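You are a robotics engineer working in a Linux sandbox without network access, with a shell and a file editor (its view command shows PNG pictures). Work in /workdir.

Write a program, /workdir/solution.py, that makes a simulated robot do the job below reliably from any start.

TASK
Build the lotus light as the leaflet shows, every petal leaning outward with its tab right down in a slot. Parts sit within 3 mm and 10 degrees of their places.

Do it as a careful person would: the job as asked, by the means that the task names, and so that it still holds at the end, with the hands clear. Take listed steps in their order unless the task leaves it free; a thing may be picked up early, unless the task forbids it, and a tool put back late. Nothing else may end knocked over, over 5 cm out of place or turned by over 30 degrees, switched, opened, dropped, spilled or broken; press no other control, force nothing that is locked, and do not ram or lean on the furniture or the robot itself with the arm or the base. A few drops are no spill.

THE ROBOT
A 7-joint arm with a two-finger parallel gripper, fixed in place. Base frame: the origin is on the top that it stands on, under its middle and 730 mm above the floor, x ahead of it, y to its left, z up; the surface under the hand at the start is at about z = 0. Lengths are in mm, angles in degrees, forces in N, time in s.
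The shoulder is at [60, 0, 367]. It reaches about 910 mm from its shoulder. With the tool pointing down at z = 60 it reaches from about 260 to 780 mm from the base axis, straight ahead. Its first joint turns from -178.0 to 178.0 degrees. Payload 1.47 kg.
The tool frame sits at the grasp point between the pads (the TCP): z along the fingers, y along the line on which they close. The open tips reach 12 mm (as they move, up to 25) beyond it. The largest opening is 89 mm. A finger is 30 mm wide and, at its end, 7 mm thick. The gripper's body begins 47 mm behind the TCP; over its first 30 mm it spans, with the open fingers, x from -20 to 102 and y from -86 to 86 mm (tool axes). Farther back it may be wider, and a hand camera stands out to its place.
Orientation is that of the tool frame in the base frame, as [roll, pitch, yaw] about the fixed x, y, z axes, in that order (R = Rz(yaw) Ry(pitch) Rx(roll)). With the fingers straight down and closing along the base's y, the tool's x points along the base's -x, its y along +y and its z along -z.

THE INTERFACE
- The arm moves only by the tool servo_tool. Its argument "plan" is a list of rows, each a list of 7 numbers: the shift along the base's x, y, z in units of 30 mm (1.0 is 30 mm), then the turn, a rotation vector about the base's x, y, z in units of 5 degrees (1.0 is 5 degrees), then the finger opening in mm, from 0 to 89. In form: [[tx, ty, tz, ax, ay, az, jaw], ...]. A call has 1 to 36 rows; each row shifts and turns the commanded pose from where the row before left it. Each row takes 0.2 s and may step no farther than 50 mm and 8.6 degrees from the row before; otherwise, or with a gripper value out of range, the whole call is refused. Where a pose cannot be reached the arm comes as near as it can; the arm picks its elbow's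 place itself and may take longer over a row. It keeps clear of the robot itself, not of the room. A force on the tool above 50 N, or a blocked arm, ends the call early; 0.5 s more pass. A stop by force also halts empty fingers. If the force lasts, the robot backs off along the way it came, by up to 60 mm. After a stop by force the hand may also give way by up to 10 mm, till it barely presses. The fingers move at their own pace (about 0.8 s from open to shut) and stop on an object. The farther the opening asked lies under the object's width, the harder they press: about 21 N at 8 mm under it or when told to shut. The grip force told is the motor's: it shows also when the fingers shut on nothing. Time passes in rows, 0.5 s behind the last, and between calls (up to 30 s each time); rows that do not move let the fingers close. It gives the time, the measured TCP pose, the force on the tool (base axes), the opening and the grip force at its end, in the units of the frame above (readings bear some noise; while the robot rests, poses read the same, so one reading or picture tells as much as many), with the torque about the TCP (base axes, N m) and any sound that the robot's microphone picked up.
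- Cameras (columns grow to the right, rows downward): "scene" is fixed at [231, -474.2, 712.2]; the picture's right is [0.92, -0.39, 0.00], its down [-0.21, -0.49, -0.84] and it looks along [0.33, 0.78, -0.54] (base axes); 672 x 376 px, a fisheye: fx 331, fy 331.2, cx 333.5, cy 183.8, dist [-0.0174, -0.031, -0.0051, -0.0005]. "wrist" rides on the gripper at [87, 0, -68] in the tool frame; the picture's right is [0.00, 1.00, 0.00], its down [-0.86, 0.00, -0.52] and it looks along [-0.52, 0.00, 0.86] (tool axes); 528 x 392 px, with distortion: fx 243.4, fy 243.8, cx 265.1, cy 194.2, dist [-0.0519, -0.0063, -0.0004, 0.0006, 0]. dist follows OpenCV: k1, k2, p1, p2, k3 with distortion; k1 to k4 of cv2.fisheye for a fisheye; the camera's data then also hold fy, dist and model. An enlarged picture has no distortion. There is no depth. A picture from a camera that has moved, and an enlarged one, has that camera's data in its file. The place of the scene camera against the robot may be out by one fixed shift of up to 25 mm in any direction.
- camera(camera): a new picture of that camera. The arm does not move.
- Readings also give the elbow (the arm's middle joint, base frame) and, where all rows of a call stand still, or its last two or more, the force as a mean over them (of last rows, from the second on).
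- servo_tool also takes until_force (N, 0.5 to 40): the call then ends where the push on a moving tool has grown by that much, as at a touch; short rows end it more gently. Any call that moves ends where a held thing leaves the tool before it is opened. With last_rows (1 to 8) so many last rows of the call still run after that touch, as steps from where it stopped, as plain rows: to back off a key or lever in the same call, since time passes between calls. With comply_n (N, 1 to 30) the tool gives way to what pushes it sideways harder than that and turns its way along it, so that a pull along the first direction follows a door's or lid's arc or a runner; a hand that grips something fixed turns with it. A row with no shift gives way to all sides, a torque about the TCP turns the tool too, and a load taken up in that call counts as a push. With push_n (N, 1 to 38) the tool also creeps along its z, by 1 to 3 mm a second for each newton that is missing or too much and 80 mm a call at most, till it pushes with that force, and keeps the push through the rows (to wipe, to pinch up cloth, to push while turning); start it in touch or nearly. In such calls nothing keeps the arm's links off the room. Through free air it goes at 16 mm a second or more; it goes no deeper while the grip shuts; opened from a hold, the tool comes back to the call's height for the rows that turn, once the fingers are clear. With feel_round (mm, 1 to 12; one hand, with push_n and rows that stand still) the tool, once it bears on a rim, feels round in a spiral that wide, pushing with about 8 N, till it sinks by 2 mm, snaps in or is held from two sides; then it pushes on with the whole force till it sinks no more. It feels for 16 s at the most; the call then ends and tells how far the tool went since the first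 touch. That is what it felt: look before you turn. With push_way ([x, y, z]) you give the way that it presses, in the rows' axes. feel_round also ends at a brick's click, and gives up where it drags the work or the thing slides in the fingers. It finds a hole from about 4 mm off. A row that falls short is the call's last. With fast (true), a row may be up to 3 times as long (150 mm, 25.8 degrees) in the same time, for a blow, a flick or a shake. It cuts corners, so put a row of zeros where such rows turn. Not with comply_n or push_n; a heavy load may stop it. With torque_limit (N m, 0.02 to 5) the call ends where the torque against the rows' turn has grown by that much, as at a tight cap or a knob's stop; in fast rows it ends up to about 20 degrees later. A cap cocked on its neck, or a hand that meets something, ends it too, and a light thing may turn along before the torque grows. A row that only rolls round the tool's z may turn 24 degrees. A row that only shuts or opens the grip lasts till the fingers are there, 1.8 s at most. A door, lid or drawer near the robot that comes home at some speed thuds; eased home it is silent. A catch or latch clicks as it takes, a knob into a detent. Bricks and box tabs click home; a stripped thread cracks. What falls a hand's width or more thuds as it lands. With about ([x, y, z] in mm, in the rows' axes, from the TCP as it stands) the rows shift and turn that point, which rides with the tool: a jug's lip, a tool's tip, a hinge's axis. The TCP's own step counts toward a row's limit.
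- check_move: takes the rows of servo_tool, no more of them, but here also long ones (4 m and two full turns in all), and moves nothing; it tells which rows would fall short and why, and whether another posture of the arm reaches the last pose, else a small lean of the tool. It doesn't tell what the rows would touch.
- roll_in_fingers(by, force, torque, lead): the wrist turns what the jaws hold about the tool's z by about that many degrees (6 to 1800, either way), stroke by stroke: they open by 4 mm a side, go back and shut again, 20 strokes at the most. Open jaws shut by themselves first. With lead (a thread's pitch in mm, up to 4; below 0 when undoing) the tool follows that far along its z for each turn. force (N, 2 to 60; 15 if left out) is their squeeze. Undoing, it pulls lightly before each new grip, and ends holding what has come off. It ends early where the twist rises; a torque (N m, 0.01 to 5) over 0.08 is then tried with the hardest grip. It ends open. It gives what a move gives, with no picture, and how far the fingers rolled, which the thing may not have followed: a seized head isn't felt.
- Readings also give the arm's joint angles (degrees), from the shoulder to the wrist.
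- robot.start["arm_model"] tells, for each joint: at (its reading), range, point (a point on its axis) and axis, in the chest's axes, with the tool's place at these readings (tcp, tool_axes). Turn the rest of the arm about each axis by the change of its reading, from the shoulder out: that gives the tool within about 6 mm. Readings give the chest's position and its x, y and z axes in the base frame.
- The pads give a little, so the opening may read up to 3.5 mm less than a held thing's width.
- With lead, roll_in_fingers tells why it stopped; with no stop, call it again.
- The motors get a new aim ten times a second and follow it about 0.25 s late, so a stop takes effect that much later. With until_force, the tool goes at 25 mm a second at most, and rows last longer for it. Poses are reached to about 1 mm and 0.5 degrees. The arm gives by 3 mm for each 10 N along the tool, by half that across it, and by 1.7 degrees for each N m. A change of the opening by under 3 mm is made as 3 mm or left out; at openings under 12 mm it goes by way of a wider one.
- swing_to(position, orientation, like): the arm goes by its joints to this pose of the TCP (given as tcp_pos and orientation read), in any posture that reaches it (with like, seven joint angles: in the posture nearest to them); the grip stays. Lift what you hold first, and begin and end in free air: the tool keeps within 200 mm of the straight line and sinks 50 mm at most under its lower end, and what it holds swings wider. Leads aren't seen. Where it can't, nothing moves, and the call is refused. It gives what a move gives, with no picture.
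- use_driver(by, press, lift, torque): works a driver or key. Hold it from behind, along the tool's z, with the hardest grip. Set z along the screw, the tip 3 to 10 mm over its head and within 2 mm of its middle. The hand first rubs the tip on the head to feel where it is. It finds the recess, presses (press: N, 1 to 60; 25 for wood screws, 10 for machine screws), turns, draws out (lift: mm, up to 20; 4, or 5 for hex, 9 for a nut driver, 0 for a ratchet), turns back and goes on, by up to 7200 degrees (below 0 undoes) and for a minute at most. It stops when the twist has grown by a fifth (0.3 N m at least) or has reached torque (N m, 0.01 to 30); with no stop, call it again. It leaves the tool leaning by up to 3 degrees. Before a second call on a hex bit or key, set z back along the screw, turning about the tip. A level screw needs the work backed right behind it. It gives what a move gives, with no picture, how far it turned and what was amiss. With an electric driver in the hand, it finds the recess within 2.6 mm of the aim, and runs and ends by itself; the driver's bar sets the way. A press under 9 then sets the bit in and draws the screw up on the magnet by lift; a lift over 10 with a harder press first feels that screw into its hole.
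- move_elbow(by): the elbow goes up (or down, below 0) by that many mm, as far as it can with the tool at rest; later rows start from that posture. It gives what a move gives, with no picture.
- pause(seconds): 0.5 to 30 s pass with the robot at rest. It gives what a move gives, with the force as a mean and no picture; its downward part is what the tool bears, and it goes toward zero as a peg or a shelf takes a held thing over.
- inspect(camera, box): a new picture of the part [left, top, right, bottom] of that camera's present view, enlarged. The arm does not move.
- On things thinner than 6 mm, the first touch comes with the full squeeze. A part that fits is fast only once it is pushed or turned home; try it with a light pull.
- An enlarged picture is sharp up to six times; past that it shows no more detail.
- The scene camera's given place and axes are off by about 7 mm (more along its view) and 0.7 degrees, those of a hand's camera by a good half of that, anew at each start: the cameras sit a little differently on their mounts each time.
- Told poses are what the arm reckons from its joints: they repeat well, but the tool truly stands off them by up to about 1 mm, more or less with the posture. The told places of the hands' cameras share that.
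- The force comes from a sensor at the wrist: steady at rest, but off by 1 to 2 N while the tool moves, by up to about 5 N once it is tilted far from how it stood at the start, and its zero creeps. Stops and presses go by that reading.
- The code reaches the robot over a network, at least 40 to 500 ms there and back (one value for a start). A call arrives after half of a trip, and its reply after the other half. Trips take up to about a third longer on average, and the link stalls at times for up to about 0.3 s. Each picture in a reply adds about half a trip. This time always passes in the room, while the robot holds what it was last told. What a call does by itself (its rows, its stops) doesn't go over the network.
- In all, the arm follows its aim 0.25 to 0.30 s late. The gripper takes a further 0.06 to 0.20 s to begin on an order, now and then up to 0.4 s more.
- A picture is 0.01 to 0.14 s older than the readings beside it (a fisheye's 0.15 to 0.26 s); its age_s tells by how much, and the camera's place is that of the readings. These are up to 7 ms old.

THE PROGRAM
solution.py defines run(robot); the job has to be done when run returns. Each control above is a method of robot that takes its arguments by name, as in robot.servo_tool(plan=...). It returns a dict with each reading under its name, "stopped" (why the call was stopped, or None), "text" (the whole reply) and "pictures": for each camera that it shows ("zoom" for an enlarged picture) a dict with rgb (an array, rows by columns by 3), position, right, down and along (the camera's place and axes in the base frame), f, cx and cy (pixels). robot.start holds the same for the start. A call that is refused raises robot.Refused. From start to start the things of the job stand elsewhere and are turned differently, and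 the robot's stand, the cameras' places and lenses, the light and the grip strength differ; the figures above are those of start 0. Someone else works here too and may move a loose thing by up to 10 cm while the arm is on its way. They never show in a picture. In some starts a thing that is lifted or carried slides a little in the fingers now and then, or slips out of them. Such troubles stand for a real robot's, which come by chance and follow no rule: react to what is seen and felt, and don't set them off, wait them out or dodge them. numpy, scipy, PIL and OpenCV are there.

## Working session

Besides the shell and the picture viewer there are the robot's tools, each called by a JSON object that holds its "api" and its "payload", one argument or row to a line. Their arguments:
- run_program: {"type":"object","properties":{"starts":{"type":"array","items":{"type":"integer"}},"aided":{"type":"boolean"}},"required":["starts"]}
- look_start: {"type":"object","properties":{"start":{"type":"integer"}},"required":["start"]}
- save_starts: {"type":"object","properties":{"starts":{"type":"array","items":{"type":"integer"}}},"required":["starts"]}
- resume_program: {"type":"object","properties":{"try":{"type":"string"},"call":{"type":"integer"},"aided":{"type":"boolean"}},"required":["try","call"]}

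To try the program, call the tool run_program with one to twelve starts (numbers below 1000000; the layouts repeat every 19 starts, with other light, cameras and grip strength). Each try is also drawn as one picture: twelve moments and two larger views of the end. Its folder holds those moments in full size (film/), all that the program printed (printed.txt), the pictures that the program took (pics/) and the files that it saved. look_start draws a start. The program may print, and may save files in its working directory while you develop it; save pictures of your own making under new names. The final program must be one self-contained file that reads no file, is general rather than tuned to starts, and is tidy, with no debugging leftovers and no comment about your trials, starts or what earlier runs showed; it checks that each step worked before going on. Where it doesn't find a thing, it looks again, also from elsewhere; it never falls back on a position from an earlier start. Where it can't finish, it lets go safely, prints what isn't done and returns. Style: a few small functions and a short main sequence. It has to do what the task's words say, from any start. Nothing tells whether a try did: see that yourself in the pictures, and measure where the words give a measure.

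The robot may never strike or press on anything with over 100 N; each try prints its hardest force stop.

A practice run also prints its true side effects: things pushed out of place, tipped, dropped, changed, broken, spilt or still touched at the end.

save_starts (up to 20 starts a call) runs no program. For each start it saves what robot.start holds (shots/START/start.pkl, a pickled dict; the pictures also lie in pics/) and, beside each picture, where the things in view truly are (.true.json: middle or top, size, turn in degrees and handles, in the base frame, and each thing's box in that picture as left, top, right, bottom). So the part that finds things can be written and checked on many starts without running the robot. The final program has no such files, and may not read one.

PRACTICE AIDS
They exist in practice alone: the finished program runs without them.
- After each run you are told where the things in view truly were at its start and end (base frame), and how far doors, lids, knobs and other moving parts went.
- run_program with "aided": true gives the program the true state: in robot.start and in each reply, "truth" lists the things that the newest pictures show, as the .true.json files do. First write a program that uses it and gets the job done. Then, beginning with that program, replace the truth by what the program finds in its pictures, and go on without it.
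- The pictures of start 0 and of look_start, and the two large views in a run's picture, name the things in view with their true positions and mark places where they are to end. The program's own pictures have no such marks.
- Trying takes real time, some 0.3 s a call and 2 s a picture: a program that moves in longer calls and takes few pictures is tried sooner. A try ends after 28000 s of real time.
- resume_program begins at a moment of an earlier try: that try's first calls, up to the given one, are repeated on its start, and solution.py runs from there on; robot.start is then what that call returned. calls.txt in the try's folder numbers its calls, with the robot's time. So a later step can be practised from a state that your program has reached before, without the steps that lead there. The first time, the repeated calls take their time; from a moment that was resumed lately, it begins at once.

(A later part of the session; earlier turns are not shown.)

View /tmp/m1.png

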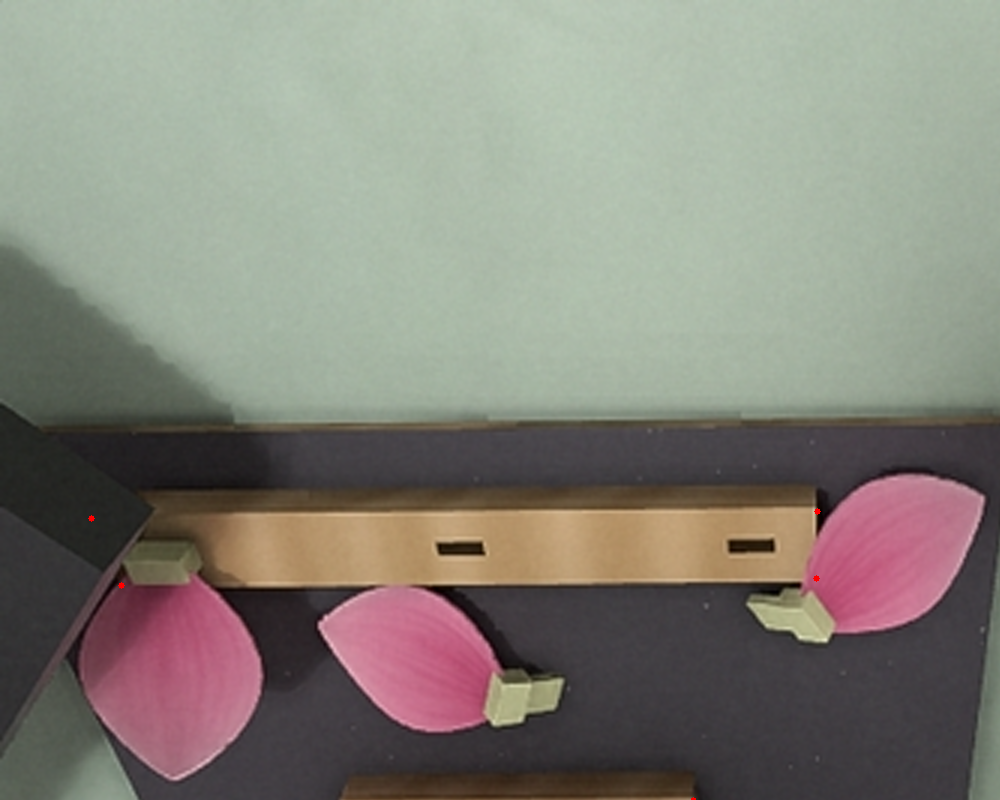

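```bash
cd /workdir; wc -l src/*.py; cat src/a_geom.py src/b_model.py
```

```text
   71 src/a_geom.py
  194 src/b_model.py
  174 src/c_vision.py
  279 src/d_arm.py
  274 src/e_job.py
   86 src/f_plan.py
  224 src/g_steps.py
 1302 total
"""Builds the lotus light: the tea light, then five pink and five white petals.

Poses are 4x4 matrices in the base frame (mm, degrees). Everything is found with the wrist
camera by matching models of the kit's parts to its pictures.
"""
from collections import namedtuple
from contextlib import suppress
from functools import cached_property
from itertools import islice, product

import cv2
import numpy as np
from scipy.optimize import least_squares
from scipy.spatial.transform import Rotation

RANDOM = np.random.default_rng(0)
inv, norm = np.linalg.inv, np.linalg.norm


# ---------------------------------------------------------------- geometry

def pose(position=(0, 0, 0), rotation=np.eye(3)):
    position, rotation = np.asarray(position, float), np.asarray(rotation, float)
    T = np.tile(np.eye(4), np.broadcast_shapes(position.shape[:-1], rotation.shape[:-2]) + (1, 1))
    T[..., :3, :3], T[..., :3, 3] = rotation, position
    return T


def shift(x=0, y=0, z=0):
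    return pose((x, y, z))


def turn(axis, angle):
    return twist(np.multiply.outer(angle, np.eye(6)[3 + 'xyz'.index(axis)]))


def twist(steps):
    """Poses from rows of three shifts and a rotation vector."""
    steps = np.asarray(steps, float)
    rotation = Rotation.from_rotvec(steps[..., 3:6].reshape(-1, 3), degrees=True).as_matrix()
    return pose(steps[..., :3], rotation.reshape(steps.shape[:-1] + (3, 3)))


def rotation_vector(R):
    return Rotation.from_matrix(R[..., :3, :3]).as_rotvec(degrees=True)


def placed(T, points):
    return np.asarray(points, float) @ np.swapaxes(T[..., :3, :3], -1, -2) + T[..., None, :3, 3]


def grid(*axes):
    return np.stack(np.meshgrid(*axes, indexing='ij'), -1).reshape(-1, len(axes)).astype(float)


def ring(radius, z, count=24):
    angle = np.arange(count) * 2 * np.pi / count
    return np.c_[radius * np.cos(angle), radius * np.sin(angle), np.full(count, float(z))]


def dot(a, b):
    return (a * b).sum(-1, keepdims=True)


def unit(v):
    return v / (norm(v, axis=-1, keepdims=True) + 1e-9)


def ramp(x, low, high):
    return np.clip((x - low) / (high - low), 0, 1)


# ---------------------------------------------------------------- models of the parts

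# A place to grip a part: the jaws close along the frame's y, from the opening to the width.
Hold = namedtuple('Hold', 'frame width opening cost')


class Shape:
    """A part: coloured probe points for a coarse search, and its outline for a fine fit.

    A probe is (colour, points, weight); a negative weight means that the colour is not there.
    A body is (colour, rings), a closed surface through a stack of rings of points.
    A flat thing has fixed edges (points, outward directions, colours) for its outline.
    """

    def __init__(self, probes, bodies=(), centre=(0, 0, 0), edges=None):
        self.probes, self.centre, self.edges = probes, np.array(centre, float), edges
        self.colours = [colour for colour, _ in bodies]
        self.bodies = [np.concatenate([0 * r[:1] + r[0].mean(0), r, 0 * r[:1] + r[-1].mean(0)])
                       for _, r in bodies]

    @cached_property
    def triangles(self):
        corners, owner = [], []
        for index, a in enumerate(self.bodies):
            b = np.roll(a, -1, 1)
            for trio in ((a[:-1], b[:-1], b[1:]), (a[:-1], b[1:], a[1:])):
                corners.append(np.stack(trio, 2).reshape(-1, 3, 3))
                owner.append(np.full(len(corners[-1]), index))
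        return np.concatenate(corners), np.concatenate(owner)

    @cached_property
    def cloud(self):
        corners = self.triangles[0]
        return np.unique(np.r_[corners[:, 0], corners.mean(1)].round(1), axis=0)

    @cached_property
    def radius(self):
        return norm(self.cloud - self.centre, axis=1).max()

    def first_hit(self, eye, targets):
        """For rays from the eye: how far (1 at the target) they first meet a body, and which."""
        corners, owner = self.triangles
        u, v, s = corners[:, 1] - corners[:, 0], corners[:, 2] - corners[:, 0], eye - corners[:, 0]
        rays, q = targets - eye, np.cross(s, u)
        det = rays @ np.cross(v, u).T + 1e-12
        a, b, t = rays @ np.cross(v, s).T / det, rays @ q.T / det, (v * q).sum(1) / det
        t = np.where((a >= 0) & (b >= 0) & (a + b <= 1) & (t > 0), t, np.inf)
        return t.min(1), owner[t.argmin(1)]

    def outline(self, eye):
        """Visible silhouette: points, their outward directions, and the colour inside."""
        if self.edges:
            return self.edges
        found = []
        for index, a in enumerate(self.bodies):
            b = np.roll(a, -1, 1)
            normal = unit(np.cross(b[1:] - a[:-1], a[1:] - b[:-1]))
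            front = (normal * (eye - (a[:-1] + a[1:] + b[:-1] + b[1:]) / 4)).sum(-1) > 0
            lengthwise = (a[:-1], a[1:], normal + np.roll(normal, 1, 1), front != np.roll(front, 1, 1))
            crosswise = (a[1:-1], b[1:-1], normal[1:] + normal[:-1], front[1:] != front[:-1])
            for start, end, out, edge in (lengthwise, crosswise):
                start, step, out = start[edge], (end - start)[edge], out[edge]
                side = unit(np.cross(step, start - eye))
                side *= np.sign((side * out).sum(1))[:, None]
                count = np.round(norm(step, axis=1) / 1.6).astype(int)
                i = np.repeat(np.arange(len(count)), count)
                along = (np.arange(len(i)) - (np.cumsum(count) - count)[i] + 0.5) / count[i]
                found.append((start[i] + along[:, None] * step[i], side[i], np.full(len(i), index)))
        points, sides, body = (np.concatenate(column) for column in zip(*found))
        depth, behind = self.first_hit(eye, points + 0.15 * sides)
        colours = np.array(self.colours)
        seen = np.isinf(depth) | ((depth > 1.005) & (colours[behind] != colours[body]))
        return points[seen], sides[seen], colours[body[seen]]


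def block(x, y, bottom, top, bevel):
    """Rings of a box with bevelled edges."""
    def section(a, b, z):
        quarter = np.array([[a, b - bevel, z], [a - bevel, b, z]])
        half = np.r_[quarter, quarter[::-1] * [-1, 1, 1]]
        return np.r_[half, half * [-1, -1, 1]]
    a, b = x / 2, y / 2
    return np.array([section(a - bevel, b - bevel, bottom), section(a, b, bottom + bevel),
                     section(a, b, top - bevel), section(a - bevel, b - bevel, top)])


class Petal(Shape):
    """Origin under the collar, x the way it leans, z up. It is held by its edges at `centre`."""
    STATIONS = np.array([0, .06, .12, .2, .28, .36, .44, .52, .6, .68, .76, .84, .92, 1])
    count, sunk, tab, soft, spins = 5, 14, 14, True, [np.eye(4)]
    attitudes = [turn('z', yaw) @ turn('y', tilt) for yaw in range(0, 360, 30) for tilt in (2, 40, 75, -115)]

    def __init__(self, colour, rest, leans, root, lean, length, cup, half_widths, rim):
        half, rim = np.array(half_widths), np.array(rim)
        blade = shift(root[0], 0, root[1]) @ turn('y', lean)
        across = np.linspace(-1, 1, 7)
        depth = cup * (half[:, None] / 20) ** 2 * (1 - across ** 2) - rim[:, None]
        sheet = np.stack(np.broadcast_arrays(depth, half[:, None] * across, length * self.STATIONS[:, None]), -1)
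        rings = np.concatenate([sheet + [0.65, 0, 0], sheet[:, ::-1] - [0.65, 0, 0]], 1)
        edge = np.concatenate([sheet[2:, 0], sheet[2:, -1]])
        beyond = edge + 3.5 * unit(edge - sheet[6, [0, -1]].mean(0))
        inside = (sheet[2:-1] * [1, 0.85, 1])[:, [0, 1, 3, 5, 6]].reshape(-1, 3)
        probes = [(colour, placed(blade, inside), 1), (colour, placed(blade, beyond), -0.7),
                  ('collar', grid([-2, 2], [-6, 0, 6], [3, 8]), 0.3)]
        bodies = [(colour, placed(blade, rings)), ('collar', block(7.9, 17.9, 0, 11.2, 0.4)),
                  ('collar', block(3.9, 14.0, -self.tab, 1, 0.55))]
        super().__init__(probes, bodies, placed(blade, sheet[half.argmax(), [0, -1]]).mean(0))
        self.colour, self.width, self.name = colour, 2 * half.max(), colour + ' petal'
        self.rests, self.leans = (rest, 35, 10), leans
        spine = placed(blade, sheet[-4:, 3])
        tip = pose(spine[1:3].mean(0)) @ turn('y', np.degrees(np.arctan2(*(spine[-1] - spine[0])[::2])))
        self.holds = [Hold(pose(self.centre), self.width, self.width + 6, 0), Hold(tip @ turn('z', 90), 4, 30, 1)]
        for askew, width, cost in ((0, 17.9, 0.3), (18, 19.5, 0.9), (-18, 19.5, 0.9), (90, 7.9, 0.6),
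                                   (70, 13.5, 1.2), (-70, 13.5, 1.2), (45, 18.3, 2), (-45, 18.3, 2)):
            self.holds.append(Hold(shift(z=3.5) @ turn('z', askew), width, width + 5, cost))


class Light(Shape):
    """The tea light; origin under its middle."""
    colour, width, name, rests, leans = 'candle', 38, 'tea light', (0,), range(-45, 46, 15)
    count, sunk, tab, soft, spins = 1, 8, 0, False, [turn('z', yaw) for yaw in range(0, 360, 30)]
    attitudes = [np.eye(4)] + [turn('z', yaw) @ turn('y', 90) for yaw in range(0, 360, 45)]

    def __init__(self):
        def lathe(*profile):
            return np.array([ring(radius, z) for radius, z in profile])
        probes = [('cream', ring(14, 19), 1), ('cream', ring(24, 19), -0.5),
                  ('flame', np.r_[ring(2, 24, 4), ring(2, 29, 4)], 0.7)]
        bodies = [('cup', lathe((18, 0), (19, 1), (19, 16.4))), ('cream', lathe((19, 18.6), (18, 19.6))),
                  ('flame', lathe((2.75, 19.8), (4.9, 24.7), (2.95, 31.2), (0.6, 36.7)))]
        super().__init__(probes, bodies, (0, 0, 16))
        self.holds = [Hold(pose(self.centre), self.width, self.width + 6, 0)]


class Base(Shape):
    """The lotus base; origin in the middle of its top, x toward an inner slot."""
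    INNER = [turn('z', 72 * k) @ shift(33) for k in range(5)]
    OUTER = [turn('z', 36 + 72 * k) @ shift(53) for k in range(5)]
    SLOT = np.array([2.15, 7.2, 0])

    def __init__(self):
        slots = np.array(self.INNER + self.OUTER)
        probes = [('green', np.r_[ring(25, 0, 6), ring(45, 0, 12), ring(60, 0)], 1), ('green', ring(95, -20), -1),
                  ('dark', placed(slots, grid([0], [-4, 0, 4], [0])).reshape(-1, 3), 0.5)]
        rim = np.r_[grid([-1, 1], np.linspace(-0.8, 0.8, 8), [0]), grid([-0.5, 0, 0.5], [-1, 1], [0])]
        points = placed(slots, rim * self.SLOT).reshape(-1, 3)
        sides = placed(slots, rim * self.SLOT - np.trunc(rim)).reshape(-1, 3) - points
        points = np.r_[points, ring(64, 0, 90), ring(19.6, 0, 30)]
        edges = points, np.r_[sides, ring(1, 0, 90), -ring(1, 0, 30)], np.full(len(points), 'green')
        super().__init__(probes, [('green', np.array([ring(64, -20), ring(64, -0.2)]))], edges=edges)


class Flower(Shape):
    """The base and the parts seated in it, as one thing."""

    def __init__(self, seated):
        self.members = [(BASE, np.eye(4))] + seated
        super().__init__([(colour, placed(T, points), weight)
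                          for shape, T in self.members for colour, points, weight in shape.probes])

    def outline(self, eye):
        found = []
        for shape, T in self.members:
            points, sides, colours = shape.outline(placed(inv(T), eye)[0])
            points, sides = placed(T, points), sides @ T[:3, :3].T
            shown = unhidden(points + 0.3 * sides, eye, [other for other in self.members if other[1] is not T])
            found.append((points[shown], sides[shown], colours[shown]))
        return [np.concatenate(column) for column in zip(*found)]


def border(half_x, half_y, z):
    """Points round a rectangle."""
    along = np.linspace(-0.95, 0.95, 16)
    return np.r_[grid([-1, 1], along, [1]), grid(along, [-1, 1], [1])] * [half_x, half_y, z]


PINK = Petal('pink', 52, range(-25, 31, 5), (1.3, 9.6), 47.5, 62.7, 2.6,
             [10.08, 14.34, 18.13, 22.19, 25.24, 27.32, 28.21, 27.94, 26.35, 23.56, 19.65, 14.74, 8.81, .3],
             [-.32, -.92, -1.43, -1.79, -2.01, -2.22, -2.52, -2.94, -3.40, -3.81, -3.98, -3.64, -2.57, -1.09])
WHITE = Petal('white', 73, range(-25, 21, 5), (1.6, 10.0), 21.0, 54.5, 4.74,
              [8.91, 12.75, 15.89, 19.02, 20.57, 21.15, 20.71, 19.27, 17.33, 14.84, 11.96, 8.67, 4.93, .3],
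              [.38, .37, .52, .72, .83, .70, .30, -.24, -.77, -1.22, -1.48, -1.49, -1.12, -.45])
LIGHT, BASE = Light(), Base()
SEATS = {LIGHT: [shift(z=-8) @ spin for spin in LIGHT.spins], PINK: BASE.OUTER, WHITE: BASE.INNER}
BOARD = Shape([('board', border(160 - inset, 400 - inset, 6), np.sign(inset)) for inset in (-25, -6, 6, 25)],
              edges=(border(160, 400, 4), np.trunc(border(1, 1, 0)), np.full(64, 'board')))
SLOPE = turn('y', -54)
LEAFLET = Shape([('white', placed(SLOPE, np.r_[grid([8], range(-200, 201, 20), [0]),
                                               grid(range(10, 150, 14), [-203, 203], [0])]), 1),
                 ('white', np.r_[grid([-10], range(-200, 201, 20), [0]),
                                 grid(range(0, 40, 4), [-222, 222], [0])], -1)],
                [('white', placed(SLOPE @ shift(163), block(326, 420, -1, 0, 0.2)))])
```

```bash
cd /workdir; cat src/c_vision.py
```

```text
# ---------------------------------------------------------------- pictures and model matching

REACHES = (4, 3, 2, 1.2, 0.8, 0.6)


class Eye:
    """What is learnt about the wrist camera: its mount and its colour cast."""

    def __init__(self, picture, tcp):
        self.mount = pose(camera_axes(picture).T @ (picture['position'] - np.array(tcp)))
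        self.f, self.middle = picture['f'], np.array([picture['cx'], picture['cy']])
        self.size, self.grey = np.array(picture['rgb'].shape[1::-1]), np.zeros(2)


def camera_axes(picture):
    return Rotation.from_matrix(np.c_[picture['right'], picture['down'], picture['along']]).as_matrix()


class View:
    """One undistorted picture with its camera."""

    def __init__(self, picture, hand, width, eye):
        self.rgb, self.hand, self.width, self.eye = picture['rgb'].astype(np.float32), hand, width, eye
        self.told = pose(hand[:3, 3], camera_axes(picture))
        self.f, self.middle = picture['f'], np.array([picture['cx'], picture['cy']])
        self.size = np.array(self.rgb.shape[1::-1])

    @property
    def pose(self):
        return self.told @ self.eye.mount

    def project(self, points):
        local = placed(inv(self.pose), points)
        return local[..., :2] * self.f / np.maximum(local[..., 2:], 1) + self.middle

    @cached_property
    def chroma(self):
        level = np.log(cv2.GaussianBlur(self.rgb, (0, 0), 1.0) + 3)
        return level[..., [0, 2]] - level[..., 1:2]

    @cached_property
    def contrast(self):
        mix = np.float32([[0.3, 0.5, 0.2], [1.5, -1.5, 0], [0, -1.5, 1.5]])
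        return cv2.GaussianBlur(self.rgb, (0, 0), 0.8) @ mix.T

    @cached_property
    def clear(self):
        """1 where the fingers are not in the picture."""
        mask = np.ones(self.rgb.shape[:2], np.float32)
        for low, high in finger_boxes(self.width):
            corners = self.project(placed(self.hand, grid(*zip(low - 1, high + 1))))
            cv2.fillConvexPoly(mask, cv2.convexHull(np.int32(corners.clip(-9999, 9999))), 0)
        return mask

    @cached_property
    def colours(self):
        """How well each pixel fits each material (0 to 1, a half if unknown), by hue against the board's."""
        red, blue = np.moveaxis(self.chroma - self.eye.grey.astype(np.float32), -1, 0)
        level = self.contrast[..., 0]
        lit = ramp(level, 35, 55)
        pale = lit * ramp(np.abs(red + 0.005 - 0.15 * blue), 0.065, 0.035)
        maps = dict(pink=lit * ramp(red, 0.12, 0.22) * ramp(blue, -0.2, -0.1),
                    white=pale * ramp(blue, -0.04, -0.08) * ramp(blue, -0.34, -0.27),
                    collar=lit * ramp(np.abs(red + 0.02), 0.11, 0.07) * ramp(np.abs(blue + 0.38), 0.19, 0.12),
                    cream=lit * ramp(np.abs(red - 0.02), 0.08, 0.05) * ramp(np.abs(blue + 0.2), 0.12, 0.07),
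                    flame=ramp(red, 0.08, 0.16) * ramp(blue, -0.5, -0.65),
                    green=ramp(red, -0.12, -0.2) * ramp(blue, -0.3, -0.42),
                    board=ramp(np.hypot(red, blue), 0.1, 0.06), cup=0.5 * lit,
                    dark=ramp(level / (cv2.GaussianBlur(level, (0, 0), 12) + 1), 0.9, 0.6))
        maps['candle'] = np.maximum(maps['cream'], maps['flame']) * cv2.dilate(maps['flame'], np.ones((31, 31)))
        return {name: (0.5 + (fit - 0.5) * self.clear).astype(np.float32) for name, fit in maps.items()}


def sample(image, pixels, outside=0.0):
    flat = pixels.reshape(-1, pixels.shape[-2], 2).astype(np.float32)
    values = cv2.remap(image, flat, None, cv2.INTER_LINEAR, borderValue=(outside,) * 4)
    return values.reshape(pixels.shape[:-1] + image.shape[2:])


def match(shape, poses, views):
    """How well the probes fit at each pose: 1 at best, 0 where nothing is seen."""
    score = 0
    for view, (colour, points, weight) in product(views, shape.probes):
        seen = sample(view.colours[colour], view.project(placed(poses, points)), 0.5)
        score = score + weight * (2 * seen.mean(-1) - 1)
    return score / len(views) / sum(abs(weight) for _, _, weight in shape.probes)


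def search(shape, seeds, views, spread, keep=1, rounds=9, tries=60):
    """Climbs from each seed pose by ever smaller random steps; gives the best poses."""
    best, spread = np.array(seeds) @ pose(shape.centre), np.array(spread, float)
    for _ in range(rounds):
        steps = RANDOM.normal(size=(len(best), tries, 6)) * spread
        steps[:, 0] = 0
        poses = best[:, None] @ twist(steps)
        score = match(shape, poses @ pose(-shape.centre), views)
        order = np.argsort(-score.max(1))[:max(keep, int(0.75 * len(best)))]
        best, spread = poses[order, score.argmax(1)[order]], 0.75 * spread
    return best[:keep] @ pose(-shape.centre)


def find_edges(view, pixels, normals, colours, reach):
    """Offset along each normal of the clearest edge within reach, and how clear it is."""
    steps = np.arange(-reach - 1, reach + 1.01, 0.5)
    line = pixels[:, None] + normals[:, None] * steps[:, None]
    slope = norm(np.gradient(sample(view.contrast, line), 0.5, axis=1), axis=2)
    inside = np.zeros_like(slope)
    for colour in set(colours):
        chosen = colours == colour
        inside[chosen] = sample(view.colours[colour], line[chosen] - 3 * normals[chosen, None])
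    peak = (slope >= np.roll(slope, 1, 1)) & (slope >= np.roll(slope, -1, 1)) & (np.abs(steps) <= reach)
    merit = peak * np.sqrt(slope) * (0.4 + inside) * np.exp(-0.7 * (steps / reach) ** 2)
    at = (np.arange(len(line)), merit.argmax(1))
    near = np.maximum(slope - 0.6 * slope[at][:, None], 0) * (np.abs(steps - steps[at[1], None]) < 2)
    clear = ramp(slope[at], 1.5, 5) * peak[at] * (0.5 + 0.5 * inside[at])
    return (near * steps).sum(1) / (near.sum(1) + 1e-9), clear


def best(scored):
    return max(scored, key=lambda pair: pair[1])


def unhidden(points, eye, others):
    """Which points no other thing hides from the eye."""
    shown = np.ones(len(points), bool)
    for shape, T in others:
        local, source = placed(inv(T), points), placed(inv(T), eye)[0]
        near = norm(np.cross(unit(local - source), shape.centre - source), axis=1) < shape.radius
        if near.any():
            shown[near] &= shape.first_hit(source, local[near])[0] > 1
    return shown


def refine(shape, start, views, doubt, others=(), squeeze=1.0, reaches=REACHES):
    """Fits the outline to edges. doubt: how far each shift, turn and the squeeze may be off.

    Gives the pose and the share of the outline that lies on an edge.
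    """
    def posed(x):
        scale = np.eye(4) + np.diag([0, 1, 0, 0]) * (squeeze - 1 + x[..., 6, None, None])
        return start @ pose(shape.centre) @ twist(x) @ scale @ pose(-shape.centre)

    x, doubt, quality = np.zeros(7), np.r_[doubt, 0][:7] + 1e-4, 0
    for reach in reaches:
        slopes, errors, weights = [], [], []
        for view in views:
            T, eye = posed(x), view.pose[:3, 3]
            points, sides, colours = shape.outline(placed(inv(T), eye)[0])
            scale = view.f / norm(placed(T, shape.centre) - eye)
            pixels, span = view.project(placed(T, points)), max(2, np.ceil(reach * scale))
            shown = ((pixels > span + 2) & (pixels < view.size - span - 3)).all(1)
            shown &= (sample(view.clear, pixels) > 0.5) | (norm(placed(T, points) - eye, axis=1) < 135)
            shown[shown] = unhidden(placed(T, points + 0.3 * sides)[shown], eye, others)
            if not shown.any():
                continue
            points, pixels = points[shown], pixels[shown]
            normals = unit(view.project(placed(T, points + 0.01 * sides[shown])) - pixels)
            offset, clear = find_edges(view, pixels, normals, colours[shown], span)
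            moved = view.project(placed(posed(x + 1e-3 * np.eye(7)), points)) - pixels
            noise = max(0.6, span / 4)
            slopes.append((moved * normals).sum(-1).T / 1e-3 / noise)
            errors.append(offset / noise)
            weights.append(clear)
        if not slopes:
            return start, 0
        J, error, weight = (np.concatenate(column) for column in (slopes, errors, weights))
        step = np.zeros(7)
        for _ in range(6):
            w = 0.25 * weight / (1 + (error - J @ step) ** 2)
            step = np.linalg.solve((J.T * w) @ J + np.diag(doubt ** -2), (J.T * w) @ error - x / doubt ** 2)
        x, quality = x + step, np.mean(weight / (1 + (error - J @ step) ** 2 / 2))
    return start @ pose(shape.centre) @ twist(x) @ pose(-shape.centre), quality
```

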